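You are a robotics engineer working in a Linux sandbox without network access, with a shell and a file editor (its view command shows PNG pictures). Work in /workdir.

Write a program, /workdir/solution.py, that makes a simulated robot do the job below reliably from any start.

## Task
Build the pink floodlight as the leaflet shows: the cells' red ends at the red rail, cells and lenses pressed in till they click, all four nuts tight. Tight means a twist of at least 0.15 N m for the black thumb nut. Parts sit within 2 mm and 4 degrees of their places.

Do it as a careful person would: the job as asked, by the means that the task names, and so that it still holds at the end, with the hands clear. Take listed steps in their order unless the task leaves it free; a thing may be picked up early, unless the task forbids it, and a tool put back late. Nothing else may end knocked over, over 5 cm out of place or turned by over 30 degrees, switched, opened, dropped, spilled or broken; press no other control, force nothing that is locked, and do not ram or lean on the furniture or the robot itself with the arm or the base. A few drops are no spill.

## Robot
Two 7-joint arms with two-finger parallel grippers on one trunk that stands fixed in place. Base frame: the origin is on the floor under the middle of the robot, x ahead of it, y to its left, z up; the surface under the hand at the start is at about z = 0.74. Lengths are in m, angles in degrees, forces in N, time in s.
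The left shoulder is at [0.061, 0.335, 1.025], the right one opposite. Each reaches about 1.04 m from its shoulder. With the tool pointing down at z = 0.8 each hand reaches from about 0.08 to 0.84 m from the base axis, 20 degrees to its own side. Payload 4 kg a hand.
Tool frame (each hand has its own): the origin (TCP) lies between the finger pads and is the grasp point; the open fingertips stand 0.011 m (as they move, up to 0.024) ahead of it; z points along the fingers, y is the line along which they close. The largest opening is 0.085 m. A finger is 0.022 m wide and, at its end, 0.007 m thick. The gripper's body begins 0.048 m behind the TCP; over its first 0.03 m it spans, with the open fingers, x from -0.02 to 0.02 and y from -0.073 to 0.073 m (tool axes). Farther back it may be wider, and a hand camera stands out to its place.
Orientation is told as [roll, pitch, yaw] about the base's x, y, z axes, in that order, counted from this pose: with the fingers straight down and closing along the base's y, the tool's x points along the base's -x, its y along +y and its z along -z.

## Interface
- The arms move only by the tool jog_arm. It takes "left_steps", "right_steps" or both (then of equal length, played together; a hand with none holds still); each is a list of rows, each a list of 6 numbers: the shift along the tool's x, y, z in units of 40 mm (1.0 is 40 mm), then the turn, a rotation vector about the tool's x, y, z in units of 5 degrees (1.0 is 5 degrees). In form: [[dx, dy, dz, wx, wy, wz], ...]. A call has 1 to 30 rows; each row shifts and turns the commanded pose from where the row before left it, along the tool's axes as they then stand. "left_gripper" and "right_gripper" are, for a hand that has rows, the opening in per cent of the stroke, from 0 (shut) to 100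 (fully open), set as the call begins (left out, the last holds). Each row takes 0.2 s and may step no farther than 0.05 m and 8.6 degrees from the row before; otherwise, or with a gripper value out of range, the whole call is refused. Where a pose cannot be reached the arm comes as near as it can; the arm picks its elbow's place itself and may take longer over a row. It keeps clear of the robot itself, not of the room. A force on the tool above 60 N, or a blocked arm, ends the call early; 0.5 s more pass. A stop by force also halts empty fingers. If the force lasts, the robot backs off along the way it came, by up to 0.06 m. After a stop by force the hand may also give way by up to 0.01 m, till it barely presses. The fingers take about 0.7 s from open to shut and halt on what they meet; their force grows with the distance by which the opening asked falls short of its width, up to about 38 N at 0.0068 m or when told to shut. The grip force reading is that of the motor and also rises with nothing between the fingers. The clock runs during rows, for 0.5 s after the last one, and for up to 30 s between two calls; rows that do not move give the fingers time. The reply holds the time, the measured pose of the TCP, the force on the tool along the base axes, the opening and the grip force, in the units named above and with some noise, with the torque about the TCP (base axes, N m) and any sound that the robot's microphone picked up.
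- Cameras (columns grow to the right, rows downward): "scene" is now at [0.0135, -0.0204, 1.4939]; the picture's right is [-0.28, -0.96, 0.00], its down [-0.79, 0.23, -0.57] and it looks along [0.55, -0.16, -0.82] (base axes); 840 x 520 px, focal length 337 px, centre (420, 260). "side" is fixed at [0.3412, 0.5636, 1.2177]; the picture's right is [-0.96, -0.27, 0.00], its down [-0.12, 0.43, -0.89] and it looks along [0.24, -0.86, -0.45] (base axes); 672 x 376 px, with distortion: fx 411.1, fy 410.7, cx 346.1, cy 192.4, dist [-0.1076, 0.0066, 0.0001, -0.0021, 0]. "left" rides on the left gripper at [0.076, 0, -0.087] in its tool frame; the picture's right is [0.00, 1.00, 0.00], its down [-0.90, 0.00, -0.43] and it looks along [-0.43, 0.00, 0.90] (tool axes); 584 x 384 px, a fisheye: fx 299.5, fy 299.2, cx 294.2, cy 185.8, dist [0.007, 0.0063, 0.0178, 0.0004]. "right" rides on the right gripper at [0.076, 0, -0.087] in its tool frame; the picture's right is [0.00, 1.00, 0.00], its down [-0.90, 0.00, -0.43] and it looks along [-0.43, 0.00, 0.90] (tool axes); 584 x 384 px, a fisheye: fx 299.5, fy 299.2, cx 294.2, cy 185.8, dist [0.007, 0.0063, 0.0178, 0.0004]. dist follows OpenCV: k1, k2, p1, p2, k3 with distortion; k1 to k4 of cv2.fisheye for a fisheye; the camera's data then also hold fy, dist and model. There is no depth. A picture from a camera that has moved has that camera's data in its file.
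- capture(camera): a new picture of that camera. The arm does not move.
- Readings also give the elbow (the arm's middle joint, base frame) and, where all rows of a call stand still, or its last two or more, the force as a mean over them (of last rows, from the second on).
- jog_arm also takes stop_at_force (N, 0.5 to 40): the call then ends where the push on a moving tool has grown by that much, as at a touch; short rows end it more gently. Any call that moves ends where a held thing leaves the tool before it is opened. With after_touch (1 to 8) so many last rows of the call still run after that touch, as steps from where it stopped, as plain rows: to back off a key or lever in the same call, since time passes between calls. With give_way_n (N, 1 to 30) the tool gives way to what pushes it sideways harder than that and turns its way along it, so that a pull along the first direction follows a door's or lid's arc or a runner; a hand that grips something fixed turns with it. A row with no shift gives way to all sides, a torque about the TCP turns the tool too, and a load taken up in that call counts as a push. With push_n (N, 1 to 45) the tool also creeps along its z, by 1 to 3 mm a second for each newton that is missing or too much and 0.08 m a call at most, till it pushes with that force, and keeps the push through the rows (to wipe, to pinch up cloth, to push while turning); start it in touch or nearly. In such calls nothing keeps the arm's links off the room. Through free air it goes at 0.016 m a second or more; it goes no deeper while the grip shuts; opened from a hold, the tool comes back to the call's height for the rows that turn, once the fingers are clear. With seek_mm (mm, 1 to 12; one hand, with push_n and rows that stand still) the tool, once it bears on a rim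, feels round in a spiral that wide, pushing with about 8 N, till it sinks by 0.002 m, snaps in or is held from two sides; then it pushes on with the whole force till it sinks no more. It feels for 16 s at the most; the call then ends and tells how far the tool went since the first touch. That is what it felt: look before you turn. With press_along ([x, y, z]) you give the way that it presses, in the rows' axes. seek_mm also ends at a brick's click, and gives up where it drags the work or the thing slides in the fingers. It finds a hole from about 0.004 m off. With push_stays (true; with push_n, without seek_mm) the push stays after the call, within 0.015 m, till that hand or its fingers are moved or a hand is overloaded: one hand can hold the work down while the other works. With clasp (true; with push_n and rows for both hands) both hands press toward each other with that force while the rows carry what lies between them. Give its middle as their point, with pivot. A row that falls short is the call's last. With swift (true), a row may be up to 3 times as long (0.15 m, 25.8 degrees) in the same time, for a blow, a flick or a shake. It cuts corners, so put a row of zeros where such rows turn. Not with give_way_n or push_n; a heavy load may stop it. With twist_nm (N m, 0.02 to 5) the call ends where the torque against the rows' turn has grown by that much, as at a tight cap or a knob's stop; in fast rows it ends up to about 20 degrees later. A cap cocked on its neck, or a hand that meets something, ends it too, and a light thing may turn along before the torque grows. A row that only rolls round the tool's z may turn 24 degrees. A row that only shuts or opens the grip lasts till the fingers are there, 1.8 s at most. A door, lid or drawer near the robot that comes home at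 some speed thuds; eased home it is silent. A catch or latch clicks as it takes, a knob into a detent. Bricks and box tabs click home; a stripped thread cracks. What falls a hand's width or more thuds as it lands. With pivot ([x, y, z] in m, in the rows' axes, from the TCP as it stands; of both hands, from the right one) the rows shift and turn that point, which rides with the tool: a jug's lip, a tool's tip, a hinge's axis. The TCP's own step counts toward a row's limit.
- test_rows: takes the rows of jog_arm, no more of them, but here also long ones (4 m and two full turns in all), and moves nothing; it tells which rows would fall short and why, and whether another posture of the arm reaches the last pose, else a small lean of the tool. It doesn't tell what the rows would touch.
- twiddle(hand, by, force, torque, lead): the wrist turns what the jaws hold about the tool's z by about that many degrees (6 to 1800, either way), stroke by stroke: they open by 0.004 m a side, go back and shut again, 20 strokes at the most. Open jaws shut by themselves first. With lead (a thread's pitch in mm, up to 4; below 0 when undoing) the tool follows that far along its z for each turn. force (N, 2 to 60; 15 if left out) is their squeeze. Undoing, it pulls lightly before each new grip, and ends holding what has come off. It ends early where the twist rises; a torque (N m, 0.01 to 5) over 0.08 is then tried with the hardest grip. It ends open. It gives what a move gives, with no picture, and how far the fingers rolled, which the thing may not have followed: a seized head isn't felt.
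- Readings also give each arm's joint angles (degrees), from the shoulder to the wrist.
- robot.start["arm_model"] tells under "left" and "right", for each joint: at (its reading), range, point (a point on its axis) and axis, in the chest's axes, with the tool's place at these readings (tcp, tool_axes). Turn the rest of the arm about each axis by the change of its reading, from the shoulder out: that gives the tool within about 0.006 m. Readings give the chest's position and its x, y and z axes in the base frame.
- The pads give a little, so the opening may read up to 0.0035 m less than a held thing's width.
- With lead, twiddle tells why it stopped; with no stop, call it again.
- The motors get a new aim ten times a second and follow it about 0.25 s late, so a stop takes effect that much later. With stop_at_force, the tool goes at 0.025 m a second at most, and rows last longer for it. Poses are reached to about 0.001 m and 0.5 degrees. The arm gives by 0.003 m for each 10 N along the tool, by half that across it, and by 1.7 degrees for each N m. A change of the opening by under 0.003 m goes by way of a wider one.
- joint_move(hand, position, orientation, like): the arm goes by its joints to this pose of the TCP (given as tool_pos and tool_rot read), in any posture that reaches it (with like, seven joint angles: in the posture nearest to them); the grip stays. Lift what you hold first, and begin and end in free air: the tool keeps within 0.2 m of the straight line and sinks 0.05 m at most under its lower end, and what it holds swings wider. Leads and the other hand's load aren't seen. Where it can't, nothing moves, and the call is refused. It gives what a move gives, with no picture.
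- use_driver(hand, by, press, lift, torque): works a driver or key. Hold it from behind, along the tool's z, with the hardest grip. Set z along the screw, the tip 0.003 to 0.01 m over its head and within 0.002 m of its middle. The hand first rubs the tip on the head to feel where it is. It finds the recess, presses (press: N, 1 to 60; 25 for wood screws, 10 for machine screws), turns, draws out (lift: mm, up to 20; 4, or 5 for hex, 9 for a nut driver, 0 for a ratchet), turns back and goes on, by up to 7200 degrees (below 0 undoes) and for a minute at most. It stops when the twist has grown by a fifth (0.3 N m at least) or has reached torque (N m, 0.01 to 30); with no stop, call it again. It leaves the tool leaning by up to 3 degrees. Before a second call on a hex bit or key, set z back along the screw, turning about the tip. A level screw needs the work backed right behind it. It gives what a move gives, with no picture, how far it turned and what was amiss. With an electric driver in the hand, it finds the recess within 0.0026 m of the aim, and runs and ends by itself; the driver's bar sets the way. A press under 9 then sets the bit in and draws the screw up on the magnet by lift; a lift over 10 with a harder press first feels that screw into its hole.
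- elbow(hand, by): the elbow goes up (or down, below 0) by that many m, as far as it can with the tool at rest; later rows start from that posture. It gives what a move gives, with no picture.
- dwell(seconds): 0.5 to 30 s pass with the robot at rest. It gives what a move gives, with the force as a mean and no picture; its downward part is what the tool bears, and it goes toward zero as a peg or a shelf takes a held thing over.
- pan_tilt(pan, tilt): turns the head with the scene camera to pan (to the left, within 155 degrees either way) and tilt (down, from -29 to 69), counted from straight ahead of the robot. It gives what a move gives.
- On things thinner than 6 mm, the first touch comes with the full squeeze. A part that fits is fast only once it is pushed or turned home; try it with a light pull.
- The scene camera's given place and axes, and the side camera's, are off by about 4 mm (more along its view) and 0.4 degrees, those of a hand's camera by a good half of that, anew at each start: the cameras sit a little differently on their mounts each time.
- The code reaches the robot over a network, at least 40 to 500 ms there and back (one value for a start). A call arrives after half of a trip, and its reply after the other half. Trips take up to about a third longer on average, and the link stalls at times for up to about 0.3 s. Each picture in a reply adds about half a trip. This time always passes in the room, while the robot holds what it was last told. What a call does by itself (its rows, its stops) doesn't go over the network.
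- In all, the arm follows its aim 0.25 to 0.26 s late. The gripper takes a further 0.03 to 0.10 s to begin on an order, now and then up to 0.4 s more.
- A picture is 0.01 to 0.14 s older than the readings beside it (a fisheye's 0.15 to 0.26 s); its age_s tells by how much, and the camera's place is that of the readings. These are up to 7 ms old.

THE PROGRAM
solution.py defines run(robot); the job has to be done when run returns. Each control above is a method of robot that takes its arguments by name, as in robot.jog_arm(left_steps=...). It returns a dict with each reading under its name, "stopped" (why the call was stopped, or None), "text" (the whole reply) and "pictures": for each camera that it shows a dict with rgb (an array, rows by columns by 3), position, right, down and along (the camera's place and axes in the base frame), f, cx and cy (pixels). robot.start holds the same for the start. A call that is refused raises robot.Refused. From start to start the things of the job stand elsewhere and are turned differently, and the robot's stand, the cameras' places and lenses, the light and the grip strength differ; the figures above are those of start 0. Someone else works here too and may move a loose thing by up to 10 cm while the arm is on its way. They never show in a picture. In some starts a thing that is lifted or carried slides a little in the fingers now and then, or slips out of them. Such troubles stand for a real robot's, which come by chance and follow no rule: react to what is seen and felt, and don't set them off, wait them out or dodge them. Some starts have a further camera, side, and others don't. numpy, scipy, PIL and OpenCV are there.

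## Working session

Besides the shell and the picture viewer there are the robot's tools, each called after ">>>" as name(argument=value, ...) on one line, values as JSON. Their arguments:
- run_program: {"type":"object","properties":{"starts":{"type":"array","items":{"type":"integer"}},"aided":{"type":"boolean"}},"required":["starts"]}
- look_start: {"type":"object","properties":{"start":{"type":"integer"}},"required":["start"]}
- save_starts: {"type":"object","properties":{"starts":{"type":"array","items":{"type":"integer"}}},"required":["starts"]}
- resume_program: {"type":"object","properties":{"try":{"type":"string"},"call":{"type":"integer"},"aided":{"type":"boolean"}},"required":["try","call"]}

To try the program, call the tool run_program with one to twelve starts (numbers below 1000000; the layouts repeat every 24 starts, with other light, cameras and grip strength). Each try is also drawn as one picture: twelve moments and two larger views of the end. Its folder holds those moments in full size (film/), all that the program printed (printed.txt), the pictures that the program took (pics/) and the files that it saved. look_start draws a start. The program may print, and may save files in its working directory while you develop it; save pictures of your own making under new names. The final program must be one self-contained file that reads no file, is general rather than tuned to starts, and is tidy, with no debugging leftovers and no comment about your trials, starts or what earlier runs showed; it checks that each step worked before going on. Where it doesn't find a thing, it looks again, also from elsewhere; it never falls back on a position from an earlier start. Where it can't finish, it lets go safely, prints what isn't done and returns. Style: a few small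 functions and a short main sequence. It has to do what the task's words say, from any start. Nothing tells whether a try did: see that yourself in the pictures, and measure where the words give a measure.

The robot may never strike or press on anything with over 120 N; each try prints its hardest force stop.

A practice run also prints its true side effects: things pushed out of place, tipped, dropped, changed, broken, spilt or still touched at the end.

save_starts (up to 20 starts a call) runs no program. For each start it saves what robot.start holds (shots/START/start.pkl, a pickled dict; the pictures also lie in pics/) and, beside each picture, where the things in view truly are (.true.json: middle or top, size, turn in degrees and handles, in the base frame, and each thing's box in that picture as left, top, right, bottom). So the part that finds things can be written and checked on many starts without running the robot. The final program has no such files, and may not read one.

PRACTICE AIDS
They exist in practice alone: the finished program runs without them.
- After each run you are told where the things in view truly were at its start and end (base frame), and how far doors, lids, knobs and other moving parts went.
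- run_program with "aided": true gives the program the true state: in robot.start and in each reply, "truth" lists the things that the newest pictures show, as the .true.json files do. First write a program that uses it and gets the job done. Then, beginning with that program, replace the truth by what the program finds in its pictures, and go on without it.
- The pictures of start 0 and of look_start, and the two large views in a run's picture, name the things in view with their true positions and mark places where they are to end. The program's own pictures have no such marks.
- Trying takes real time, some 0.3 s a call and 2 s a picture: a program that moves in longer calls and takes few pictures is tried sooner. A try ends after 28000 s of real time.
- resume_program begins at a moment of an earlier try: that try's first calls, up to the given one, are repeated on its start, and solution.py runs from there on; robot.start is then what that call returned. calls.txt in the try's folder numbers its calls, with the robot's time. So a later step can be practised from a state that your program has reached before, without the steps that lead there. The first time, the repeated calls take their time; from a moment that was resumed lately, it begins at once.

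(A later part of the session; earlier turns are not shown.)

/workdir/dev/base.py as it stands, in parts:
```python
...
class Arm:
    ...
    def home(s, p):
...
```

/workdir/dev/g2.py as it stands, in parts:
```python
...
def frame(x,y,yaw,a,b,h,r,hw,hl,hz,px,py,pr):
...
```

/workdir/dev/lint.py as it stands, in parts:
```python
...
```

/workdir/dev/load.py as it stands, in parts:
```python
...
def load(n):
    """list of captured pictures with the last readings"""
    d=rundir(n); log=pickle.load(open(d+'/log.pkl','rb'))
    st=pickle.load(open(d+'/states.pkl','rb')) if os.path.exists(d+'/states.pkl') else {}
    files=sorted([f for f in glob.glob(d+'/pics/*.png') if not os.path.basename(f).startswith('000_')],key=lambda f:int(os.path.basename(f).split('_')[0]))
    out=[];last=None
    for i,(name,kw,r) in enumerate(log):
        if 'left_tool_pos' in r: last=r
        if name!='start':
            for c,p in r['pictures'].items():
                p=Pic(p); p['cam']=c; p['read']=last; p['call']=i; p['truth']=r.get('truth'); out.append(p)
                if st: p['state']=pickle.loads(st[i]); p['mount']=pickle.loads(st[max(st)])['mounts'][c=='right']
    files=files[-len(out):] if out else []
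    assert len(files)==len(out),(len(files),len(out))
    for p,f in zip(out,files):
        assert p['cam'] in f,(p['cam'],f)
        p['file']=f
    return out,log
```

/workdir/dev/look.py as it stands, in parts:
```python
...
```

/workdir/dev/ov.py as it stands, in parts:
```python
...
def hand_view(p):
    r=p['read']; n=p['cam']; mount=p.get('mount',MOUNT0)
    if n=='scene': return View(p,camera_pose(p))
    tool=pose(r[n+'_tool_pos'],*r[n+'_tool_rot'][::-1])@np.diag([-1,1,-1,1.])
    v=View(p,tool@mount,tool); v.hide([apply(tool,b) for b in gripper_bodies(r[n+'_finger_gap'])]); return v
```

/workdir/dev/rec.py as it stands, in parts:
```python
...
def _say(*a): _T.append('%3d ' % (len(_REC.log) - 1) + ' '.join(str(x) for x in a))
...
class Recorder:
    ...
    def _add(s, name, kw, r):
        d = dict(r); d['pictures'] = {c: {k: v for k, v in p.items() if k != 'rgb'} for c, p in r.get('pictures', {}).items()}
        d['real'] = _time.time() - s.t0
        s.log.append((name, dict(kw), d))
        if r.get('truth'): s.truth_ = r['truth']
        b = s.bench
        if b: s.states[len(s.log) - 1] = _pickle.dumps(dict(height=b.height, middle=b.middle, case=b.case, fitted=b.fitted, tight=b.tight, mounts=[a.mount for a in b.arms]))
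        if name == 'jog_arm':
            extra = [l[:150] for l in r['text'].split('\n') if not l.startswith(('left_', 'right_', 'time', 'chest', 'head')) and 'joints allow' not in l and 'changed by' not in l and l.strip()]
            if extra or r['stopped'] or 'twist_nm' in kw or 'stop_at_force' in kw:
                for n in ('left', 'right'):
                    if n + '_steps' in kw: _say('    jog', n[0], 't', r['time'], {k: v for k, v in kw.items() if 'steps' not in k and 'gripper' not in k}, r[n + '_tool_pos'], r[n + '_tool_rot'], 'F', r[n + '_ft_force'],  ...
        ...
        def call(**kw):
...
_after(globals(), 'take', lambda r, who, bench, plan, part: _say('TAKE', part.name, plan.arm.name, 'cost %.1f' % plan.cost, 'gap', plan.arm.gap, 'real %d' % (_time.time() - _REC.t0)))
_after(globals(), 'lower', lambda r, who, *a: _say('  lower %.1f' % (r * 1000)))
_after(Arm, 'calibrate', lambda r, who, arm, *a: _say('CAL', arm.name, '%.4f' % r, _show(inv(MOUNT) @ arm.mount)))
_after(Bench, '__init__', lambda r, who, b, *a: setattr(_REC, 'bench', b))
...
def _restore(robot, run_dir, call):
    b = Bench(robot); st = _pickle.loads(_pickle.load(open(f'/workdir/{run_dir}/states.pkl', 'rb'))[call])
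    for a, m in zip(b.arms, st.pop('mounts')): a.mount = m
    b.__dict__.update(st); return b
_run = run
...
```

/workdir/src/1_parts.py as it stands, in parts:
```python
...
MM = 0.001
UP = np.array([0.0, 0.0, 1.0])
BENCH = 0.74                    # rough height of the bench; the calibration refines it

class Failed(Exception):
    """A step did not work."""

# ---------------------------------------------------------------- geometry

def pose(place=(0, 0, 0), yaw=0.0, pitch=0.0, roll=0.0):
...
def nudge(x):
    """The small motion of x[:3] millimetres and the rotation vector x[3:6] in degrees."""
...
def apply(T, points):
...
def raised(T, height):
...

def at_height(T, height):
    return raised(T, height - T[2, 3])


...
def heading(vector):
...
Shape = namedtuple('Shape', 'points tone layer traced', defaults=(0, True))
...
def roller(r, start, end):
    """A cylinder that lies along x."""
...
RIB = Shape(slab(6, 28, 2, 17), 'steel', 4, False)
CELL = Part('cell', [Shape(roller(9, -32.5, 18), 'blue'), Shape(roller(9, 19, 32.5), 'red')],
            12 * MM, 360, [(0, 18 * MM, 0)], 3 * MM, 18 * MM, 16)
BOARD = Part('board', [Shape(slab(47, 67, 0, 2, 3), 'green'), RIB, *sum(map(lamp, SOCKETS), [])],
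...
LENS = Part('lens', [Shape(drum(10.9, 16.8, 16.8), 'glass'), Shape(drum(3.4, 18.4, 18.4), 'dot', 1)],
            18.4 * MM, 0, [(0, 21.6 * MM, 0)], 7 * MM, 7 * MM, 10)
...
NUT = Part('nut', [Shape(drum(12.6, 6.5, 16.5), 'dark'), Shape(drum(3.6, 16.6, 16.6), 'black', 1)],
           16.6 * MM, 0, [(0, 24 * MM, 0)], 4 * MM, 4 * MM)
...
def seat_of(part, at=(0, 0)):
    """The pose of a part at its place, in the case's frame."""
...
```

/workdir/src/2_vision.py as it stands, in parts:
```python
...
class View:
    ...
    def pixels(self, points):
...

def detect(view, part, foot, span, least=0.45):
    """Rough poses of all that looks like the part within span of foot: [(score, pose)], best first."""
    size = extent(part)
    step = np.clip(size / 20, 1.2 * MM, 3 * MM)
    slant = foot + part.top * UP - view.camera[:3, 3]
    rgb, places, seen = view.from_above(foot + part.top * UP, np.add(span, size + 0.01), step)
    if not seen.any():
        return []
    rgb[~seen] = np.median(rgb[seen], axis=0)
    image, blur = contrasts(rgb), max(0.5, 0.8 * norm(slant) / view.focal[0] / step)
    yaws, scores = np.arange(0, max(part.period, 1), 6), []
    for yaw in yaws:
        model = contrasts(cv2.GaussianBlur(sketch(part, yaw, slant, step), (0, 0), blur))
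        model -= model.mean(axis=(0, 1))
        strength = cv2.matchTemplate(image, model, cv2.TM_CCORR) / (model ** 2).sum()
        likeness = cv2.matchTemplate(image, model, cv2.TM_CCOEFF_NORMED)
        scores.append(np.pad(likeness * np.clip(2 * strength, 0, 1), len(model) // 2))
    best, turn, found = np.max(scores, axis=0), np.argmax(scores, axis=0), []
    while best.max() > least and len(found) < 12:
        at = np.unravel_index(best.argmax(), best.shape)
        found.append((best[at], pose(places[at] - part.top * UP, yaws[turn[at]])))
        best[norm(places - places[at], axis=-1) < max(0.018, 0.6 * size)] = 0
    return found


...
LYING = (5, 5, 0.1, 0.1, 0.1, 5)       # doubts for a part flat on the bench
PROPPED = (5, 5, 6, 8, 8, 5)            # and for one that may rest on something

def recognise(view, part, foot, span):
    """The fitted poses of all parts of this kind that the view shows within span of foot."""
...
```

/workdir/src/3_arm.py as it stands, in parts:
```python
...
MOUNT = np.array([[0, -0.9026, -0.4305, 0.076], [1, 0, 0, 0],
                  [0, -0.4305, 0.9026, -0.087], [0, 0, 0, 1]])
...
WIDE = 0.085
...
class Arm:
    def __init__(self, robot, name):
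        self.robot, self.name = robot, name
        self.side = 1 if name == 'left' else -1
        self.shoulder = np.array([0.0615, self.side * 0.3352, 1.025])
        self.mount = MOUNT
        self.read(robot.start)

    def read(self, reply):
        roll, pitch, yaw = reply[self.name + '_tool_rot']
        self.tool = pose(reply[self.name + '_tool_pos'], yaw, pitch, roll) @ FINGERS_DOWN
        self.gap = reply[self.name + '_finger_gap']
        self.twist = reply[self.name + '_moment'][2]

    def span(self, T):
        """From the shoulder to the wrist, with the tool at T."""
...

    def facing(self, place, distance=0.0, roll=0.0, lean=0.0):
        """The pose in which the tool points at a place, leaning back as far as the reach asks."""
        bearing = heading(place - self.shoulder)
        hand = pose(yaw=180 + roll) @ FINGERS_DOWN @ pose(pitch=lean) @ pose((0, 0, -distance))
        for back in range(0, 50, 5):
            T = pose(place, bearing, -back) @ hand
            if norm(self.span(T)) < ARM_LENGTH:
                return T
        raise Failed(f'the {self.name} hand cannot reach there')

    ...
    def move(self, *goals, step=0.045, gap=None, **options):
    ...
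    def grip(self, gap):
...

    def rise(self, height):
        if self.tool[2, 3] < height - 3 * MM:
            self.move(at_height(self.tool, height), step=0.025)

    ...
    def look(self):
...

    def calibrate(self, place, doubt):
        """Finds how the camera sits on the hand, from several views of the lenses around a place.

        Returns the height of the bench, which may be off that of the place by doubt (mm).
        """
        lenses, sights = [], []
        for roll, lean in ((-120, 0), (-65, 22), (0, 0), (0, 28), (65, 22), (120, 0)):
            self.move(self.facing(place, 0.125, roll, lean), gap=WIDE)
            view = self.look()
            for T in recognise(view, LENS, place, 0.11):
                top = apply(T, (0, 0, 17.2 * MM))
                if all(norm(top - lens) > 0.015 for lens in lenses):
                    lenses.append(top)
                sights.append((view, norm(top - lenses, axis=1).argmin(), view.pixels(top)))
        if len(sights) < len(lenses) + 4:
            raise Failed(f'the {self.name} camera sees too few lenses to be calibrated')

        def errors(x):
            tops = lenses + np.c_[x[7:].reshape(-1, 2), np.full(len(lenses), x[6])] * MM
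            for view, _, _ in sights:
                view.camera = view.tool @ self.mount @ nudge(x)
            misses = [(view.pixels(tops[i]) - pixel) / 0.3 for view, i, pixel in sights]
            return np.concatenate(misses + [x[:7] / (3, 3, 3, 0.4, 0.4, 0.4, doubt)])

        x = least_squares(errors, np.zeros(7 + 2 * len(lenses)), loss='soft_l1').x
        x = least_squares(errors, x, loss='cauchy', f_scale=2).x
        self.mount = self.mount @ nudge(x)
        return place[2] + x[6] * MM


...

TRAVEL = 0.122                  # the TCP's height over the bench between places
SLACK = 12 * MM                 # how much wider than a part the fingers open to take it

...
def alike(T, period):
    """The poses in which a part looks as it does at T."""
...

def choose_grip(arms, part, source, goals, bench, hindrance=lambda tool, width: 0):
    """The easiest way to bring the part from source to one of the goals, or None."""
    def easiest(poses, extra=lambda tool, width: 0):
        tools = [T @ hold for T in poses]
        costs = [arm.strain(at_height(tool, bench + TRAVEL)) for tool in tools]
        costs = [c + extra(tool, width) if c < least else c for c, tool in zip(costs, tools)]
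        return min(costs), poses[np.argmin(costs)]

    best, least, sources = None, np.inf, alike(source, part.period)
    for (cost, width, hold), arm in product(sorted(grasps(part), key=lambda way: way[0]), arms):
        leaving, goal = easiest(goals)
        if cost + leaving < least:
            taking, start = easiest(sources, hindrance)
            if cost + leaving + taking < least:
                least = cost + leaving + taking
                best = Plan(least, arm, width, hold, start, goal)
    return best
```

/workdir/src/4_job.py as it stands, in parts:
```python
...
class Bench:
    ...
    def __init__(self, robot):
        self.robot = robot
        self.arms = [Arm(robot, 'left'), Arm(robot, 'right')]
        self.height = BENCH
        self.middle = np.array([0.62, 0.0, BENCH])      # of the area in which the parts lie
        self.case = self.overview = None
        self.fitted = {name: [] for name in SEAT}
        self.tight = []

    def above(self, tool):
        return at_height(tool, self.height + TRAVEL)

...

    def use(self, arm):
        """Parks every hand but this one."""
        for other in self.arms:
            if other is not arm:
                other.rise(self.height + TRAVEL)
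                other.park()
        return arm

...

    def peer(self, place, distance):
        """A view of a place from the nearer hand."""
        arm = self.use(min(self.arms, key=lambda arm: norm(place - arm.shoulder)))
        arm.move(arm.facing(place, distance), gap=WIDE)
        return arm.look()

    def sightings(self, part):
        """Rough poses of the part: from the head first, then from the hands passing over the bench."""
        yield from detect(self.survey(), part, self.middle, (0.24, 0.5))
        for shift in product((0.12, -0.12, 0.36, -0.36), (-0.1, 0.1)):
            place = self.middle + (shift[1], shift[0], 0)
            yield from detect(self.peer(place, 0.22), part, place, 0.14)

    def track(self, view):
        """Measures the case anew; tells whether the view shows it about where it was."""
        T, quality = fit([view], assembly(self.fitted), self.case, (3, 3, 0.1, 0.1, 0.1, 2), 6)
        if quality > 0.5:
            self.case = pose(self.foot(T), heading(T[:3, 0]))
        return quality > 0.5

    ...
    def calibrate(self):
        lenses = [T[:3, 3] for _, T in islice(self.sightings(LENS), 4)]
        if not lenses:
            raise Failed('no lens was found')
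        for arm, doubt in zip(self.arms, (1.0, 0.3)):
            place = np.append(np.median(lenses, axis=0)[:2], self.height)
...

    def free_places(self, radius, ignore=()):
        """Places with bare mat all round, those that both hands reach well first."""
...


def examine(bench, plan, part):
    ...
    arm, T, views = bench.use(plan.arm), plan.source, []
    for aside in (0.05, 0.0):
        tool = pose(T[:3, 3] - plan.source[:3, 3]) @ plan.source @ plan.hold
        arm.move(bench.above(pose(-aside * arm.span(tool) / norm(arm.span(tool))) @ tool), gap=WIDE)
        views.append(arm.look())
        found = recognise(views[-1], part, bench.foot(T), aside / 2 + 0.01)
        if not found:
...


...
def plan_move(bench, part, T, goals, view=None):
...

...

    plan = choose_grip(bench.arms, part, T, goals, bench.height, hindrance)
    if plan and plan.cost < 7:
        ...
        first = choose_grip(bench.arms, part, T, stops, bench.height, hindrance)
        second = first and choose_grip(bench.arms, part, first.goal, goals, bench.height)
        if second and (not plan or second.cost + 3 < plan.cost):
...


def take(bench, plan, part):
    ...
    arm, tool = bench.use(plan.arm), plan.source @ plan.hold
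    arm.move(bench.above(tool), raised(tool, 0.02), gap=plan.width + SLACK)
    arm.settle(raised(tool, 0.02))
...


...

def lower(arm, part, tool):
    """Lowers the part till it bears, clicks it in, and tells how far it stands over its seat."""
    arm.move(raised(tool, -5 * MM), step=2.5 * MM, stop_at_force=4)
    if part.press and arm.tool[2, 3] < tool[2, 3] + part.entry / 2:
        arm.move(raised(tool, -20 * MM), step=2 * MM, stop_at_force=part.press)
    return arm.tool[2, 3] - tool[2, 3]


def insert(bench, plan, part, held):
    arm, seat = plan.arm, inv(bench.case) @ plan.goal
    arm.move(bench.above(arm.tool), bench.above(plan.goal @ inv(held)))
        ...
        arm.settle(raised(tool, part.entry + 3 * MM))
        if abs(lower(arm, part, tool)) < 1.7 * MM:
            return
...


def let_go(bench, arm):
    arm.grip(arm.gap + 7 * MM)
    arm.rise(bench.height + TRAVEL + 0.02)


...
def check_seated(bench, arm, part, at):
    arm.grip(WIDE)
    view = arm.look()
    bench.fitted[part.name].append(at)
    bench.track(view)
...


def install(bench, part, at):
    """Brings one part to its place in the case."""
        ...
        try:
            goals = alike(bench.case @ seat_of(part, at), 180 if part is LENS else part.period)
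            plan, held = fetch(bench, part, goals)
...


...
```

```bash
cd /workdir; cat > dev/ed.py <<'EOF'
def sub(f,*pairs):
    p='/workdir/'+f; s=open(p).read()
    for a,b in zip(pairs[::2],pairs[1::2]):
        assert a in s,a
        s=s.replace(a,b)
    open(p,'w').write(s)
def between(f,a,b,new):
    p='/workdir/'+f; s=open(p).read(); i=s.index(a); j=s.index(b,i+1) if b else len(s)
    open(p,'w').write(s[:i]+new+s[j:])
EOF
cd dev; python - <<'EOF'
from ed import *
sub('src/1_parts.py',"BENCH = 0.74                    # rough height of the bench; the calibration refines it",
"BENCH = 0.74                    # the arms' readings are calibrated to put the bench at this height\nTRAVEL = BENCH + 0.122          # the TCP's height on its way between places",
'''def at_height(T, height):
    return raised(T, height - T[2, 3])
''','''def above(T, height=TRAVEL):
    return raised(T, height - T[2, 3])


def foot(T):
    return above(T, BENCH)[:3, 3]
''',"Shape(roller(9, -32.5, 18), 'blue'), Shape(roller(9, 19, 32.5), 'red')","Shape(roller(8.8, -32.3, 17), 'blue'), Shape(roller(8.9, 18, 31), 'red')",
"18 * MM, 16)","18 * MM, 16)")
sub('src/2_vision.py',"part, foot, span","part, place, span","span of foot","span of a place","foot + part.top","place + part.top","PROPPED = (5, 5, 6, 8, 8, 5)","PROPPED = (5, 5, 4, 0, 6, 5)")
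between('src/3_arm.py',"    def calibrate(","# ------",'''    def calibrate(self, place, known):
        """Finds how the camera sits on the hand, from several views of the lenses round a place.

        Shifts the arm's readings to agree with the known lenses, and returns the lenses seen.
        """
        lenses, sights = [], []
        for roll, lean, aside in ((-120, 0, 0.07), (-70, 22, -0.06), (-20, 0, 0.08),
                                  (20, 25, -0.08), (70, 22, 0.06), (120, 0, -0.07)):
            self.move(self.facing(place, (0, aside, -0.125), roll, lean), gap=WIDE)
            view = self.look()
            for T in recognise(view, LENS, place, 0.11):
                top = apply(T, (0, 0, 17.2 * MM))
                if all(norm(top - lens) > 0.018 for lens in lenses):
                    lenses.append(top)
                sights.append((view, norm(top - lenses, axis=1).argmin(), view.pixels(top)))
        if len(sights) < len(lenses) + 4:
            raise Failed(f'the {self.name} camera sees too few lenses to be calibrated')

        def tops(x):
            return lenses + np.c_[x[7:].reshape(-1, 2), np.full(len(lenses), x[6])] * MM

        def errors(x):
            for view, _, _ in sights:
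                view.camera = view.tool @ MOUNT @ nudge(x)
            misses = [(view.pixels(tops(x)[i]) - pixel) / 0.4 for view, i, pixel in sights]
            return np.concatenate(misses + [x[:7] / (3, 3, 3, 0.3, 0.3, 0.3, 0.5)])

        x = least_squares(errors, np.zeros(7 + 2 * len(lenses)), loss='soft_l1').x
        x = least_squares(errors, x, loss='cauchy', f_scale=2).x
        shifts = [a - b for a in known for b in tops(x) if norm(a - b) < 5 * MM] or [np.zeros(3)]
        self.mount = MOUNT @ nudge(x)
        self.origin = np.append(np.median(shifts, axis=0)[:2], -x[6] * MM)
        return tops(x)


''')
sub('src/3_arm.py',"TRAVEL = 0.122                  # the TCP's height over the bench between places\n","",
"self.mount = MOUNT\n","self.mount, self.origin = MOUNT, np.zeros(3)\n","pose(reply[self.name + '_tool_pos'], yaw","pose(self.origin + reply[self.name + '_tool_pos'], yaw",
"        self.twist = reply[self.name + '_moment'][2]\n","        self.twist = reply[self.name + '_moment'][2]\n        self.clicked = 'snap' in str(reply.get('heard'))\n",
"def facing(self, place, distance=0.0, roll","def facing(self, place, shift, roll","pose((0, 0, -distance))","pose(shift)",
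'"""The pose in which the tool points at a place, leaning back as far as the reach asks."""','"""The tool pointed at a place and then shifted, leaning back as far as the reach asks."""',
"def rise(self, height):","def rise(self, height=TRAVEL):","at_height(self.tool, height)","above(self.tool, height)","goals, bench, hindrance","goals, hindrance","at_height(tool, bench + TRAVEL)","above(tool)")
f='src/4_job.py'
between(f,"    def above(self","    def use(","")
between(f,"    def peer(","    def sightings",'''    def peer(self, place, distance, arm=None):
        """A view from about straight above a place, by the given hand or the nearer one."""
        arm = self.use(arm or min(self.arms, key=lambda arm: norm(place - arm.shoulder)))
        arm.move(arm.facing(place, (-0.01, 0, -distance), -heading(place - arm.shoulder), 15), gap=WIDE)
        return arm.look()

''')
between(f,"        for arm, doubt in zip","    def free_places",'''        place, known = np.median(lenses, axis=0), []
        for arm in self.arms:
            known = self.use(arm).calibrate(place, known)

''')
between(f,"    for aside in (0.05","        views.append",'''    for aside in (0.06, 0.0):
        tool = pose(T[:3, 3] - plan.source[:3, 3]) @ plan.source @ plan.hold
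        outward = arm.span(tool) / norm(arm.span(tool))
        way = np.copysign(1, outward @ tool[:3, 1]) * tool[:3, 1] + 0.2 * outward
        arm.move(above(pose(-aside * way) @ tool), gap=WIDE)
''')
between(f,"def lower(","def insert",'''def lower(arm, part, tool):
    """Lowers the part till it bears and clicks it in; tells whether it came home."""
    arm.move(raised(tool, -5 * MM), step=2.5 * MM, stop_at_force=4)
    clicked = arm.clicked
    if part.press and arm.tool[2, 3] < tool[2, 3] + part.entry - 3 * MM:
        arm.move(raised(tool, -20 * MM), step=2 * MM, stop_at_force=part.press)
    return abs(arm.tool[2, 3] - tool[2, 3]) < (4 if clicked or arm.clicked else 1.7) * MM


''')
sub(f,"        self.height = BENCH\n","","other.rise(self.height + TRAVEL)","other.rise()","self.foot(","foot(","bench.foot(","foot(","bench.above(","above(",", bench.height, hindrance",", hindrance",", bench.height)",")",
"if abs(lower(arm, part, tool)) < 1.7 * MM:","if lower(arm, part, tool):","bench.height + TRAVEL + 0.02","TRAVEL + 0.01",
"    arm.grip(WIDE)\n    view = arm.look()\n    bench.fitted","    view = bench.peer(foot(bench.case), 0.14, arm)\n    bench.fitted",
"def track(self, view):","def track(self, view, doubt=3.0):","(3, 3, 0.1, 0.1, 0.1, 2), 6)","(doubt, doubt, 0.1, 0.1, 0.1, doubt), 6)",
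"            goals = alike(bench.case @ seat_of(part, at), 180 if part is LENS else part.period)","            goals = [bench.case @ T for T in ways_in(part, at)]",
"def install(",'''def ways_in(part, at):
    """The poses at its place in which a part leaves room for the fingers, in the case's frame."""
    if part is CELL:
        return [seat_of(part, at) @ pose(9 * MM * UP, roll=6 * np.sign(at[1])) @ pose(-9 * MM * UP)]
    return alike(seat_of(part, at), 15 if part is NUT else 180)


def install(''',"arm.gap + 7 * MM","arm.gap + 6 * MM")
sub('dev/rec.py',"height=b.height, ","","[a.mount for a in b.arms]","[a.mount for a in b.arms], origins=[a.origin for a in b.arms]","    b.__dict__.update","    for a, m in zip(b.arms, st.pop('origins')): a.origin = m; a.read(robot.start)\n    b.__dict__.update",
"lambda r, who, *a: _say('  lower %.1f' % (r * 1000))","lambda r, who, arm, part, tool: _say('  lower', r, '%.1f' % ((arm.tool - tool)[2, 3] * 1000))","'%.4f' % r,","(arm.origin * 1000).round(1),")
sub('dev/load.py',"['mounts'][c=='right']","['mounts'][c=='right']; p['origin']=pickle.loads(st[max(st)]).get('origins',[0,0])[c=='right']")
sub('dev/ov.py',"pose(r[n+'_tool_pos'],","pose(np.add(r[n+'_tool_pos'],p.get('origin',0)),")
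EOF
cd ..; dev/mk.sh dev/rec.py; python dev/lint.py
```

```text
unused ['THREAD_LENGTH', 'bodies', 'nearer_pose', 'slide_case', 'screw_down', '_restore']
```

>>> run_program(starts=[1,2,4,5,13,23], aided=true)

```text
start 1: the program ran to its end; ended at 1027 s after 665 calls; force stops 0; side effects: none; picture: runs/013_start1/film.png
truly, at the start (base frame, m): floodlight case middle [0.683, -0.052, 0.775], turned -90.0 degrees; lamp board middle [0.573, -0.309, 0.748], turned -83.0 degrees; pink filter middle [0.723, -0.277, 0.746], turned -90.0 degrees; front frame middle [0.701, 0.166, 0.751], turned -87.0 degrees; lithium cell middle [0.579, 0.334, 0.749], turned -139.0 degrees; lithium cell middle [0.495, 0.228, 0.749], turned 46.0 degrees; lithium cell middle [0.58, 0.147, 0.759], turned -102.0 degrees; lamp lens middle [0.453, 0.07, 0.749], turned -96.0 degrees; lamp lens middle [0.503, 0.034, 0.749], turned -70.0 degrees; lamp lens middle [0.48, -0.131, 0.749], turned 78.0 degrees; lamp lens middle [0.538, 0.072, 0.749], turned -168.0 degrees; lamp lens middle [0.513, -0.021, 0.749], turned -85.0 degrees; lamp lens middle [0.567, 0.025, 0.749], turned -72.0 degrees; black thumb nut middle [0.504, -0.087, 0.748], turned -86.0 degrees; black thumb nut middle [0.458, -0.063, 0.748], turned 45.0 degrees; black thumb nut middle [0.551, -0.1, 0.748], turned -90.0 degrees
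truly, at the end (base frame, m): floodlight case middle [0.688, -0.053, 0.775], turned -91.0 degrees; lamp board middle [0.689, -0.054, 0.776], turned 89.0 degrees; pink filter middle [0.723, -0.277, 0.746], turned -90.0 degrees; front frame middle [0.701, 0.166, 0.751], turned -87.0 degrees; lithium cell middle [0.689, -0.015, 0.758], turned -90.0 degrees; lithium cell middle [0.688, -0.091, 0.757], turned -91.0 degrees; lithium cell middle [0.688, -0.053, 0.757], turned -91.0 degrees; lamp lens middle [0.714, -0.014, 0.779], turned -100.0 degrees; lamp lens middle [0.503, 0.034, 0.749], turned -70.0 degrees; lamp lens middle [0.665, -0.054, 0.78], turned 44.0 degrees; lamp lens middle [0.713, -0.054, 0.779], turned 90.0 degrees; lamp lens middle [0.666, -0.013, 0.779], turned -126.0 degrees; lamp lens middle [0.712, -0.094, 0.779], turned -103.0 degrees; black thumb nut middle [0.504, -0.087, 0.748], turned -86.0 degrees; black thumb nut middle [0.458, -0.063, 0.748], turned 45.0 degrees; black thumb nut middle [0.551, -0.1, 0.748], turned -90.0 degrees
165 the fingers missed the lens; trying again
374 no lens was found within reach; trying again
441 no lens was found within reach; trying again
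514 no lens was found within reach; trying again
587 no lens was found within reach; trying again
660 no lens was found within reach; trying again
665 Traceback (most recent call last):
  File "solution.py", line 1019, in run
    try: _run(_REC)
         ~~~~^^^^^^
  File "solution.py", line 957, in run
    install(bench, part, at)
    ~~~~~~~^^^^^^^^^^^^^^^^^
  File "solution.py", line 876, in install
    raise Failed(f'a {part.name} could not be fitted')
<run_path>.Failed: a lens could not be fitted

real 1476 cpu 42

start 2: the program ran to its end; ended at 492 s after 292 calls; force stops 0; side effects: none; picture: runs/013_start2/film.png
truly, at the start (base frame, m): floodlight case middle [0.721, -0.022, 0.775], turned -80.0 degrees; lamp board middle [0.571, -0.35, 0.748], turned -24.0 degrees; pink filter middle [0.753, -0.27, 0.746], turned -43.0 degrees; front frame middle [0.747, 0.214, 0.751], turned -83.0 degrees; lithium cell middle [0.523, 0.3, 0.749], turned -20.0 degrees; lithium cell middle [0.619, 0.234, 0.759], turned 90.0 degrees; lithium cell middle [0.619, 0.192, 0.759], turned -90.0 degrees; lamp lens middle [0.553, 0.134, 0.749], turned -37.0 degrees; lamp lens middle [0.531, 0.081, 0.749], turned -89.0 degrees; lamp lens middle [0.483, -0.111, 0.749], turned -153.0 degrees; lamp lens middle [0.535, 0.008, 0.749], turned 111.0 degrees; lamp lens middle [0.58, 0.06, 0.749], turned -39.0 degrees; lamp lens middle [0.635, -0.098, 0.749], turned -97.0 degrees; black thumb nut middle [0.529, -0.064, 0.748], turned -90.0 degrees; black thumb nut middle [0.521, -0.175, 0.748], turned -116.0 degrees; black thumb nut middle [0.587, -0.064, 0.748], turned -90.0 degrees
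truly, at the end (base frame, m): floodlight case middle [0.726, -0.026, 0.775], turned -80.0 degrees; lamp board middle [0.571, -0.35, 0.748], turned -24.0 degrees; pink filter middle [0.753, -0.27, 0.746], turned -43.0 degrees; front frame middle [0.747, 0.214, 0.751], turned -83.0 degrees; lithium cell middle [0.732, -0.063, 0.757], turned -80.0 degrees; lithium cell middle [0.618, 0.235, 0.759], turned 90.0 degrees; lithium cell middle [0.719, 0.012, 0.757], turned -80.0 degrees; lamp lens middle [0.553, 0.134, 0.749], turned -37.0 degrees; lamp lens middle [0.531, 0.081, 0.749], turned -89.0 degrees; lamp lens middle [0.483, -0.111, 0.749], turned -153.0 degrees; lamp lens middle [0.535, 0.008, 0.749], turned 111.0 degrees; lamp lens middle [0.58, 0.06, 0.749], turned -39.0 degrees; lamp lens middle [0.635, -0.098, 0.749], turned -97.0 degrees; black thumb nut middle [0.529, -0.064, 0.748], turned -90.0 degrees; black thumb nut middle [0.521, -0.175, 0.748], turned -116.0 degrees; black thumb nut middle [0.587, -0.064, 0.748], turned -90.0 degrees
136 the cell does not go into its place; trying again
181 the case is not where it was; trying again
257 the cell does not go into its place; trying again
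292 ld)
    ~~~~~~^^^^^^^^^^^^^^^^^^^^^^^^^
  File "solution.py", line 828, in insert
    raise Failed(f'the {part.name} does not go into its place')
<run_path>.Failed: the cell does not go into its place

During handling of the above exception, another exception occurred:

Traceback (most recent call last):
  File "solution.py", line 1019, in run
    try: _run(_REC)
         ~~~~^^^^^^
  File "solution.py", line 957, in run
    install(bench, part, at)
    ~~~~~~~^^^^^^^^^^^^^^^^^
  File "solution.py", line 875, in install
    bench.find_case()
    ~~~~~~~~~~~~~~~^^
  File "solution.py", line 698, in find_case
    raise Failed('the case was not found')
<run_path>.Failed: the case was not found

real 759 cpu 49

start 4: the program ran to its end; ended at 574 s after 384 calls; force stops 0; side effects: none; picture: runs/013_start4/film.png
truly, at the start (base frame, m): floodlight case middle [0.754, 0.019, 0.775], turned -90.0 degrees; lamp board middle [0.616, -0.322, 0.748], turned 116.0 degrees; pink filter middle [0.794, -0.206, 0.746], turned -90.0 degrees; front frame middle [0.781, 0.237, 0.751], turned -84.0 degrees; lithium cell middle [0.562, 0.338, 0.749], turned -126.0 degrees; lithium cell middle [0.543, 0.244, 0.749], turned -176.0 degrees; lithium cell middle [0.656, 0.272, 0.759], turned -70.0 degrees; lamp lens middle [0.521, 0.187, 0.749], turned 126.0 degrees; lamp lens middle [0.56, 0.154, 0.749], turned 144.0 degrees; lamp lens middle [0.586, -0.13, 0.749], turned -58.0 degrees; lamp lens middle [0.632, 0.184, 0.749], turned -90.0 degrees; lamp lens middle [0.667, 0.137, 0.749], turned -151.0 degrees; lamp lens middle [0.628, -0.014, 0.749], turned -66.0 degrees; black thumb nut middle [0.554, -0.053, 0.748], turned -33.0 degrees; black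 thumb nut middle [0.665, -0.107, 0.748], turned 145.0 degrees; black thumb nut middle [0.578, 0.083, 0.748], turned -52.0 degrees
truly, at the end (base frame, m): floodlight case middle [0.768, 0.016, 0.775], turned -91.0 degrees; lamp board middle [0.769, 0.016, 0.776], turned 89.0 degrees; pink filter middle [0.795, -0.205, 0.746], turned -89.0 degrees; front frame middle [0.781, 0.237, 0.751], turned -84.0 degrees; lithium cell middle [0.769, 0.054, 0.758], turned 85.0 degrees; lithium cell middle [0.768, -0.022, 0.757], turned -91.0 degrees; lithium cell middle [0.768, 0.016, 0.757], turned -90.0 degrees; lamp lens middle [0.792, -0.025, 0.779], turned 128.0 degrees; lamp lens middle [0.745, 0.056, 0.779], turned 161.0 degrees; lamp lens middle [0.744, -0.024, 0.779], turned -74.0 degrees; lamp lens middle [0.745, 0.015, 0.779], turned -104.0 degrees; lamp lens middle [0.793, 0.015, 0.779], turned -133.0 degrees; lamp lens middle [0.793, 0.055, 0.779], turned -35.0 degrees; black thumb nut middle [0.554, -0.053, 0.748], turned -33.0 degrees; black thumb nut middle [0.665, -0.107, 0.748], turned 145.0 degrees; black thumb nut middle [0.578, 0.083, 0.748], turned -52.0 degrees
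302 the fingers missed the filter; trying again
321 the fingers missed the filter; trying again
340 the fingers missed the filter; trying again
359 the fingers missed the filter; trying again
378 the fingers missed the filter; trying again
384 Traceback (most recent call last):
  File "solution.py", line 1019, in run
    try: _run(_REC)
         ~~~~^^^^^^
  File "solution.py", line 957, in run
    install(bench, part, at)
    ~~~~~~~^^^^^^^^^^^^^^^^^
  File "solution.py", line 876, in install
    raise Failed(f'a {part.name} could not be fitted')
<run_path>.Failed: a filter could not be fitted

real 888 cpu 34

start 5: the program ran to its end; ended at 905 s after 643 calls; force stops 0; side effects: none; picture: runs/013_start5/film.png
truly, at the start (base frame, m): floodlight case middle [0.754, -0.123, 0.775], turned -90.0 degrees; lamp board middle [0.649, -0.348, 0.748], turned -90.0 degrees; pink filter middle [0.794, -0.348, 0.746], turned -90.0 degrees; front frame middle [0.794, 0.102, 0.751], turned -90.0 degrees; lithium cell middle [0.568, 0.185, 0.749], turned -1.0 degrees; lithium cell middle [0.648, 0.14, 0.759], turned 84.0 degrees; lithium cell middle [0.565, 0.092, 0.749], turned -29.0 degrees; lamp lens middle [0.53, 0.01, 0.749], turned 65.0 degrees; lamp lens middle [0.521, -0.086, 0.749], turned 10.0 degrees; lamp lens middle [0.57, -0.035, 0.749], turned -97.0 degrees; lamp lens middle [0.666, -0.005, 0.749], turned -68.0 degrees; lamp lens middle [0.622, -0.058, 0.749], turned -90.0 degrees; lamp lens middle [0.648, -0.13, 0.749], turned -62.0 degrees; black thumb nut middle [0.553, -0.17, 0.748], turned -97.0 degrees; black thumb nut middle [0.527, -0.229, 0.748], turned -99.0 degrees; black thumb nut middle [0.622, -0.171, 0.748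], turned -90.0 degrees
truly, at the end (base frame, m): floodlight case middle [0.759, -0.12, 0.775], turned -90.0 degrees; lamp board middle [0.76, -0.121, 0.776], turned -90.0 degrees; pink filter middle [0.794, -0.348, 0.746], turned -90.0 degrees; front frame middle [0.794, 0.102, 0.751], turned -90.0 degrees; lithium cell middle [0.759, -0.158, 0.757], turned -91.0 degrees; lithium cell middle [0.759, -0.12, 0.757], turned -91.0 degrees; lithium cell middle [0.759, -0.082, 0.758], turned 89.0 degrees; lamp lens middle [0.736, -0.081, 0.779], turned 51.0 degrees; lamp lens middle [0.736, -0.121, 0.779], turned 12.0 degrees; lamp lens middle [0.783, -0.161, 0.779], turned -129.0 degrees; lamp lens middle [0.784, -0.081, 0.779], turned -83.0 degrees; lamp lens middle [0.622, -0.058, 0.749], turned -90.0 degrees; lamp lens middle [0.784, -0.121, 0.779], turned -80.0 degrees; black thumb nut middle [0.553, -0.17, 0.748], turned -97.0 degrees; black thumb nut middle [0.527, -0.229, 0.748], turned -99.0 degrees; black thumb nut middle [0.622, -0.171, 0.748], turned -90.0 degrees
396 no lens was found within reach; trying again
457 no lens was found within reach; trying again
516 no lens was found within reach; trying again
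577 no lens was found within reach; trying again
638 no lens was found within reach; trying again
643 Traceback (most recent call last):
  File "solution.py", line 1019, in run
    try: _run(_REC)
         ~~~~^^^^^^
  File "solution.py", line 957, in run
    install(bench, part, at)
    ~~~~~~~^^^^^^^^^^^^^^^^^
  File "solution.py", line 876, in install
    raise Failed(f'a {part.name} could not be fitted')
<run_path>.Failed: a lens could not be fitted

real 1326 cpu 54

start 13: the program ran to its end; ended at 451 s after 247 calls; force stops 0; side effects: none; picture: runs/013_start13/film.png
truly, at the start (base frame, m): floodlight case middle [0.683, -0.052, 0.775], turned -90.0 degrees; lamp board middle [0.532, -0.33, 0.748], turned -42.0 degrees; pink filter middle [0.71, -0.291, 0.746], turned -89.0 degrees; front frame middle [0.723, 0.173, 0.751], turned -90.0 degrees; lithium cell middle [0.59, 0.245, 0.759], turned -87.0 degrees; lithium cell middle [0.522, 0.308, 0.749], turned -34.0 degrees; lithium cell middle [0.499, 0.145, 0.749], turned 23.0 degrees; lamp lens middle [0.498, 0.047, 0.749], turned 28.0 degrees; lamp lens middle [0.461, -0.008, 0.749], turned 95.0 degrees; lamp lens middle [0.483, -0.06, 0.749], turned -104.0 degrees; lamp lens middle [0.6, 0.062, 0.749], turned 125.0 degrees; lamp lens middle [0.549, 0.089, 0.749], turned -120.0 degrees; lamp lens middle [0.611, 0.005, 0.749], turned -59.0 degrees; black thumb nut middle [0.45, -0.106, 0.748], turned -132.0 degrees; black thumb nut middle [0.611, -0.192, 0.748], turned 162.0 degrees; black thumb nut middle [0.528, -0.111, 0.748], turned -88.0 degrees
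truly, at the end (base frame, m): floodlight case middle [0.425, 0.26, 0.775], turned -23.0 degrees; lamp board middle [0.532, -0.33, 0.748], turned -42.0 degrees; pink filter middle [0.71, -0.291, 0.746], turned -89.0 degrees; front frame middle [0.723, 0.173, 0.751], turned -90.0 degrees; lithium cell middle [0.425, 0.26, 0.758], turned -22.0 degrees; lithium cell middle [0.39, 0.275, 0.757], turned -23.0 degrees; lithium cell middle [0.459, 0.245, 0.757], turned -23.0 degrees; lamp lens middle [0.498, 0.047, 0.749], turned 28.0 degrees; lamp lens middle [0.461, -0.008, 0.749], turned 95.0 degrees; lamp lens middle [0.483, -0.06, 0.749], turned -104.0 degrees; lamp lens middle [0.6, 0.062, 0.749], turned 125.0 degrees; lamp lens middle [0.549, 0.089, 0.749], turned -120.0 degrees; lamp lens middle [0.611, 0.005, 0.749], turned -59.0 degrees; black thumb nut middle [0.45, -0.106, 0.748], turned -132.0 degrees; black thumb nut middle [0.611, -0.192, 0.748], turned 162.0 degrees; black thumb nut middle [0.528, -0.111, 0.748], turned -88.0 degrees
47 the cell slipped out of the fingers; trying again
115 the cell slipped out of the fingers; trying again
156 the case is not where it was; trying again
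190 no cell was found within reach; trying again
216 no cell was found within reach; trying again
242 no cell was found within reach; trying again
247 Traceback (most recent call last):
  File "solution.py", line 1019, in run
    try: _run(_REC)
         ~~~~^^^^^^
  File "solution.py", line 957, in run
    install(bench, part, at)
    ~~~~~~~^^^^^^^^^^^^^^^^^
  File "solution.py", line 876, in install
    raise Failed(f'a {part.name} could not be fitted')
<run_path>.Failed: a cell could not be fitted

real 678 cpu 65

start 23: the program ran to its end; ended at 1035 s after 628 calls; force stops 0; side effects: none; picture: runs/013_start23/film.png
truly, at the start (base frame, m): floodlight case middle [0.683, -0.123, 0.775], turned -90.0 degrees; lamp board middle [0.517, -0.443, 0.748], turned 15.0 degrees; pink filter middle [0.718, -0.369, 0.746], turned -93.0 degrees; front frame middle [0.733, 0.117, 0.751], turned -95.0 degrees; lithium cell middle [0.634, 0.236, 0.749], turned 28.0 degrees; lithium cell middle [0.545, 0.162, 0.759], turned 98.0 degrees; lithium cell middle [0.551, 0.12, 0.759], turned -82.0 degrees; lamp lens middle [0.501, 0.007, 0.749], turned 110.0 degrees; lamp lens middle [0.491, -0.064, 0.749], turned -84.0 degrees; lamp lens middle [0.515, -0.149, 0.749], turned -82.0 degrees; lamp lens middle [0.57, 0.04, 0.749], turned -68.0 degrees; lamp lens middle [0.555, -0.058, 0.749], turned -91.0 degrees; lamp lens middle [0.608, -0.076, 0.749], turned -113.0 degrees; black thumb nut middle [0.518, -0.289, 0.748], turned -104.0 degrees; black thumb nut middle [0.471, -0.226, 0.748], turned -62.0 degrees; black thumb nut middle [0.617, -0.29, 0.748], turned -118.0 degrees
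truly, at the end (base frame, m): floodlight case middle [0.685, -0.129, 0.775], turned -89.0 degrees; lamp board middle [0.686, -0.128, 0.776], turned 91.0 degrees; pink filter middle [0.718, -0.369, 0.746], turned -93.0 degrees; front frame middle [0.733, 0.117, 0.751], turned -95.0 degrees; lithium cell middle [0.686, -0.167, 0.757], turned -89.0 degrees; lithium cell middle [0.684, -0.091, 0.757], turned -88.0 degrees; lithium cell middle [0.685, -0.129, 0.757], turned -89.0 degrees; lamp lens middle [0.662, -0.129, 0.779], turned 81.0 degrees; lamp lens middle [0.711, -0.168, 0.779], turned -120.0 degrees; lamp lens middle [0.709, -0.088, 0.779], turned -97.0 degrees; lamp lens middle [0.709, -0.128, 0.78], turned -104.0 degrees; lamp lens middle [0.555, -0.058, 0.749], turned -91.0 degrees; lamp lens middle [0.467, -0.003, 0.749], turned -87.0 degrees; black thumb nut middle [0.518, -0.289, 0.748], turned -104.0 degrees; black thumb nut middle [0.471, -0.226, 0.748], turned -62.0 degrees; black thumb nut middle [0.617, -0.29, 0.748], turned -118.0 degrees
345 no lens was found within reach; trying again
414 no lens was found within reach; trying again
479 no lens was found within reach; trying again
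550 no lens was found within reach; trying again
623 no lens was found within reach; trying again
628 Traceback (most recent call last):
  File "solution.py", line 1019, in run
    try: _run(_REC)
         ~~~~^^^^^^
  File "solution.py", line 957, in run
    install(bench, part, at)
    ~~~~~~~^^^^^^^^^^^^^^^^^
  File "solution.py", line 876, in install
    raise Failed(f'a {part.name} could not be fitted')
<run_path>.Failed: a lens could not be fitted

real 1455 cpu 39
```

```bash
cd /workdir
cat > dev/tr.sh <<'EOF'
#!/bin/bash
# tr.sh run_start from to [grep]
n=${1%_*}; s=${1#*_}
awk -v a=$2 -v b=$3 '$1>=a && $1<=b' /workdir/runs/$(printf %03d $n)_start$s/trace.txt | grep -E "${4:-.}" | sed -E "s/\{'stop_at_force': ([0-9]+)\}/f\1/; s/ +/ /g; s/, /,/g; s/-0\.0 /0 /g; s/ 0\.0 / 0 /g; s/; the commanded pose is now the measured one//"
EOF
chmod +x dev/tr.sh; for s in 1 2 4 5 13 23; do echo "== $s"; dev/tr.sh 13_$s 0 40 CAL; grep -E "TAKE|lower" runs/013_start$s/trace.txt | awk '{ if ($2=="TAKE") printf "\n%s %s %s c%s g%.1f:", $1,$3,substr($4,1,1),$6,$8*1000; else printf " %s%s", substr($3,1,1),$4}' | paste -sd'|' ; done
```

```text
== 1
 15 CAL left [0. 0. 0.4] -1.6 2.3 3.3 | 0.1 0.2 0.1
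 28 CAL right [0.1 0.1 0.1] 0.8 2.1 -2.3 | 0.1 -0.1 0.1
|64 cell r c1.8 g17.9: T0.7|89 cell l c0.9 g18.0: T1.6|115 cell r c0.5 g18.2: T0.7|140 board r c0.4 g12.0: T2.1|183 lens r c0.4 g21.8: T0.2|208 lens r c0.7 g22.0: T0.3|235 lens r c0.1 g21.2: T0.6|262 lens r c0.0 g22.1: T0.8|289 lens r c0.0 g21.6: T0.4
== 2
 15 CAL left [0. 0. 0.3] 0.2 1.9 0.6 | -0.1 -0.1 0.1
 28 CAL right [-0. 0.2 0.4] 2.4 1.4 -1.9 | 0 0.2 0.0
|46 cell l c2.2 g17.9: T-1.6|75 cell l c1.9 g17.8: T2.6|100 cell l c3.3 g18.1: F19.2 F19.9 F19.9 F20.0 F19.5 F19.9|179 cell l c3.3 g17.9:|220 cell l c3.3 g17.7: F18.1 F18.9 F17.8 F19.2 F19.3 F19.2
== 4
 15 CAL left [ 0. 0. -0.] -0.3 1.1 -2.7 | 0 0.1 -0.1
 28 CAL right [-0.1 -0.4 0.4] 0.4 0.4 0.1 | 0 0.2 -0.1
|46 cell l c2.2 g18.2: T-0.5|71 cell l c3.5 g17.9: F17.9 T0.7|102 cell l c2.4 g17.8: T-1.2|127 board r c5.7 g55.9: T1.1|151 lens l c3.8 g21.6: T0.1|176 lens l c2.7 g21.4: T0.7|201 lens r c5.3 g21.9: T0.5|226 lens l c1.6 g21.7: T0.1|251 lens l c0.9 g21.9: T0.3|276 lens r c1.5 g21.9: T-0.2
== 5
 15 CAL left [0. 0. 0.2] -2.1 1.4 1.8 | 0 -0.1 0.0
 28 CAL right [-0.2 -0.4 -0.2] -2.1 -0.2 2.3 | -0.1 -0.1 0.2
|88 cell r c0.9 g18.1: T2.1|113 cell r c0.2 g17.8:|129 cell r c0.9 g18.2: T0.7|154 cell l c0.3 g18.0:|170 cell r c0.5 g17.9: T-0.2|193 board r c2.5 g56.1: T-0.1|217 lens r c1.3 g21.3: T-0.4|244 lens r c1.8 g21.6: T0.5|269 lens r c0.9 g21.6: T0.4|296 lens r c0.8 g21.7: T-0.1|323 lens r c0.4 g21.6: T0.0
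== 13
 15 CAL left [ 0. 0. -0.2] 4.3 -0.7 -6.5 | 0.2 0 0.2
 28 CAL right [-0. -0. 0.3] 2.4 0.8 -0.7 | 0.1 0 0.1
|46 cell r c0.1 g18.1:|64 cell r c0.1 g17.9: T-0.6|89 cell l c1.0 g18.1: T1.4|114 cell l c0.9 g17.8:|145 cell r c0.1 g18.4: F-7.0
== 23
 15 CAL left [ 0. 0. -0.4] 1.3 2.9 -1.3 | 0 0.0 -0.1
 28 CAL right [-0. 0. 0.2] 0.9 2.8 -1.7 | 0.1 0 0.1
|46 cell l c4.3 g18.3: T-2.2|69 cell r c1.3 g18.0: T0.7|94 cell r c0.1 g17.9: T1.8|119 board r c0.2 g12.0: F21.9 F20.5 F22.6 F20.6 T1.0|167 lens r c0.0 g22.1: T0.6|194 lens r c0.2 g21.5: T0.6|223 lens r c0.0 g21.4: T0.1|252 lens r c10.8 g22.1:|270 lens r c0.0 g21.7: T0.1
```

```bash
cd /workdir; dev/tr.sh 13_4 58 85; echo; dev/tr.sh 13_13 132 157
```

```text
 59 fit track case 758.4 17.9 740.0 | 0 0 0.4 q 0.61 d [ 5. -0.9 -0. ] TRUE 759 18 740 y0 t0
 59 fit check_seated cell 758.7 -20.0 748.0 | 0 0 0 q 1.00 d [0.1 0.1 0. ] TRUE 759 -20 747 y0 t7
 65 fit examine cell 562.4 337.6 740.5 | 0 0.2 143.7 q 0.96 d [-0.2 0.1 0.8] TRUE 562 338 737 y-36 t113
 70 jog l t 132.5 f5 [0.5657,0.3356,0.7699] [0.1,11.5,-36.6] F [-0.1,-0.4,0.2] M 0.01 g 0.0304 
 71 TAKE cell left cost 3.5 gap 0.0179 real 193
 73 fit regard cell 757.9 58.2 830.1 | 6.2 -4.4 0.1 q 0.71 d [-1.2 0. -0.8] TRUE 759 58 828 y-178 t107
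 73 fit track case 759.0 17.7 740.1 | 0 0 0.5 q 0.95 d [ 0.5 -0.2 0.1] TRUE 759 18 740 y0 t0
 75 fit regard cell 758.0 54.2 769.3 | 5.8 -1.3 -0.1 q 0.64 d [-1.3 0.1 -0.5] TRUE 761 53 765 y168 t107
 75 fit track case 758.7 17.5 740.1 | 0 0 0.4 q 0.88 d [-0.3 -0.2 0.1] TRUE 759 18 740 y0 t0
 77 jog l t 143.4 {} [0.7575,0.0549,0.8005] [-5.8,6.5,-179.8] F [-0.2,1.1,0.5] M -0.02 g 0.0179 left hand out of reach,approached as far as the arm can: row 1 (row 1: joint 4 at its end (1 is at the shoulder); short by 0.005 m and 1.0 degrees)
 79 jog l t 145.9 f4 [0.7571,0.0541,0.7966] [-6.0,6.4,179.7] F [0.0,-0.4,-0.7] M 0.01 g 0.0179 left hand out of reach,approached as far as the arm can: row 2 (row 2: joint 4 at its end (1 is at the shoulder); short by 0.004 m and 1.0 degrees)
 79 lower False 17.9
 81 fit regard cell 756.8 58.2 768.1 | 5.8 -0.3 0.1 q 0.63 d [-0.1 0.1 -0.3] TRUE 760 57 764 y165 t107
 81 fit track case 758.6 17.7 740.2 | 0 0 0.4 q 0.90 d [-0. 0.2 0.2] TRUE 759 18 740 y0 t0
 82 jog l t 148.3 {} [0.7582,0.055,0.7991] [-5.8,6.5,179.7] F [-0.3,0.1,-1.2] M -0.03 g 0.0179 left hand out of reach,approached as far as the arm can: row 1 (row 1: joint 4 at its end (1 is at the shoulder); short by 0.004 m and 1.0 degrees)
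 84 jog l t 150.4 {} [0.7581,0.0539,0.8001] [-5.8,6.6,-179.8] F [-0.4,-0.9,-0.4] M -0.01 g 0.0179 left hand out of reach,approached as far as the arm can: row 1 (row 1: joint 4 at its end (1 is at the shoulder); short by 0.004 m and 1.0 degrees)
 85 jog l t 152.9 f4 [0.7586,0.053,0.7839] [-5.9,6.6,-179.7] F [-1.7,0.0,-0.1] M 0 g 0.0179 STOP

134 fit track case 682.9 -49.3 740.0 | 0 0 -0.1 q 0.57 d [ 0.1 -0.1 0. ] TRUE 683 -49 740 y0 t0
140 fit examine cell 423.6 262.4 741.5 | 0 0.3 66.9 q 0.86 d [0.9 2.3 4.8] TRUE 424 262 737 y67 t57
144 jog r t 266.4 f5 [0.4233,0.262,0.7694] [-0.1,2.9,-113.2] F [0.4,0.6,-0.1] M -0.03 g 0.0302 
145 TAKE cell right cost 0.1 gap 0.0184 real 382
147 fit regard cell 683.3 -49.6 832.4 | -0.1 -1.4 0.1 q 0.98 d [ 0.3 0. -0.1] TRUE 682 -50 827 y-1 t57
147 fit track case 682.8 -49.4 740.1 | 0 0 -0.1 q 0.97 d [-0.1 -0.1 0.1] TRUE 683 -49 740 y0 t0
149 fit regard cell 681.1 -49.6 769.7 | 0.1 0.9 -0.3 q 1.00 d [-0.3 -0. -0.1] TRUE 681 -49 764 y1 t56
149 fit track case 683.1 -49.5 740.2 | 0 0 -0.2 q 0.85 d [ 0.2 -0.1 0.2] TRUE 683 -49 740 y0 t0
153 jog r t 278.4 f4 [0.6826,-0.0498,0.7834] [0.0,2.7,179.4] F [-0.2,0.2,-0.3] M -0.02 g 0.0184 STOP
154 jog r t 282.5 f16 [0.6854,-0.0489,0.769] [-0.4,3.7,179.8] F [-1.0,-0.7,1.2] M 0.07 g 0.0179 STOP heard: snap
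154 lower False -7.0
156 fit regard cell 683.1 -49.6 768.9 | 0.1 2.0 -0.2 q 0.20 d [0.4 0.4 0.2] TRUE 682 -50 772 y2 t55
156 fit track case 681.8 -49.9 740.0 | 0 0.1 0.4 q 0.14 d [-1.2 -0.4 0. ] TRUE 682 -50 766 y0 t1
156 PRINT the case is not where it was; trying again
```

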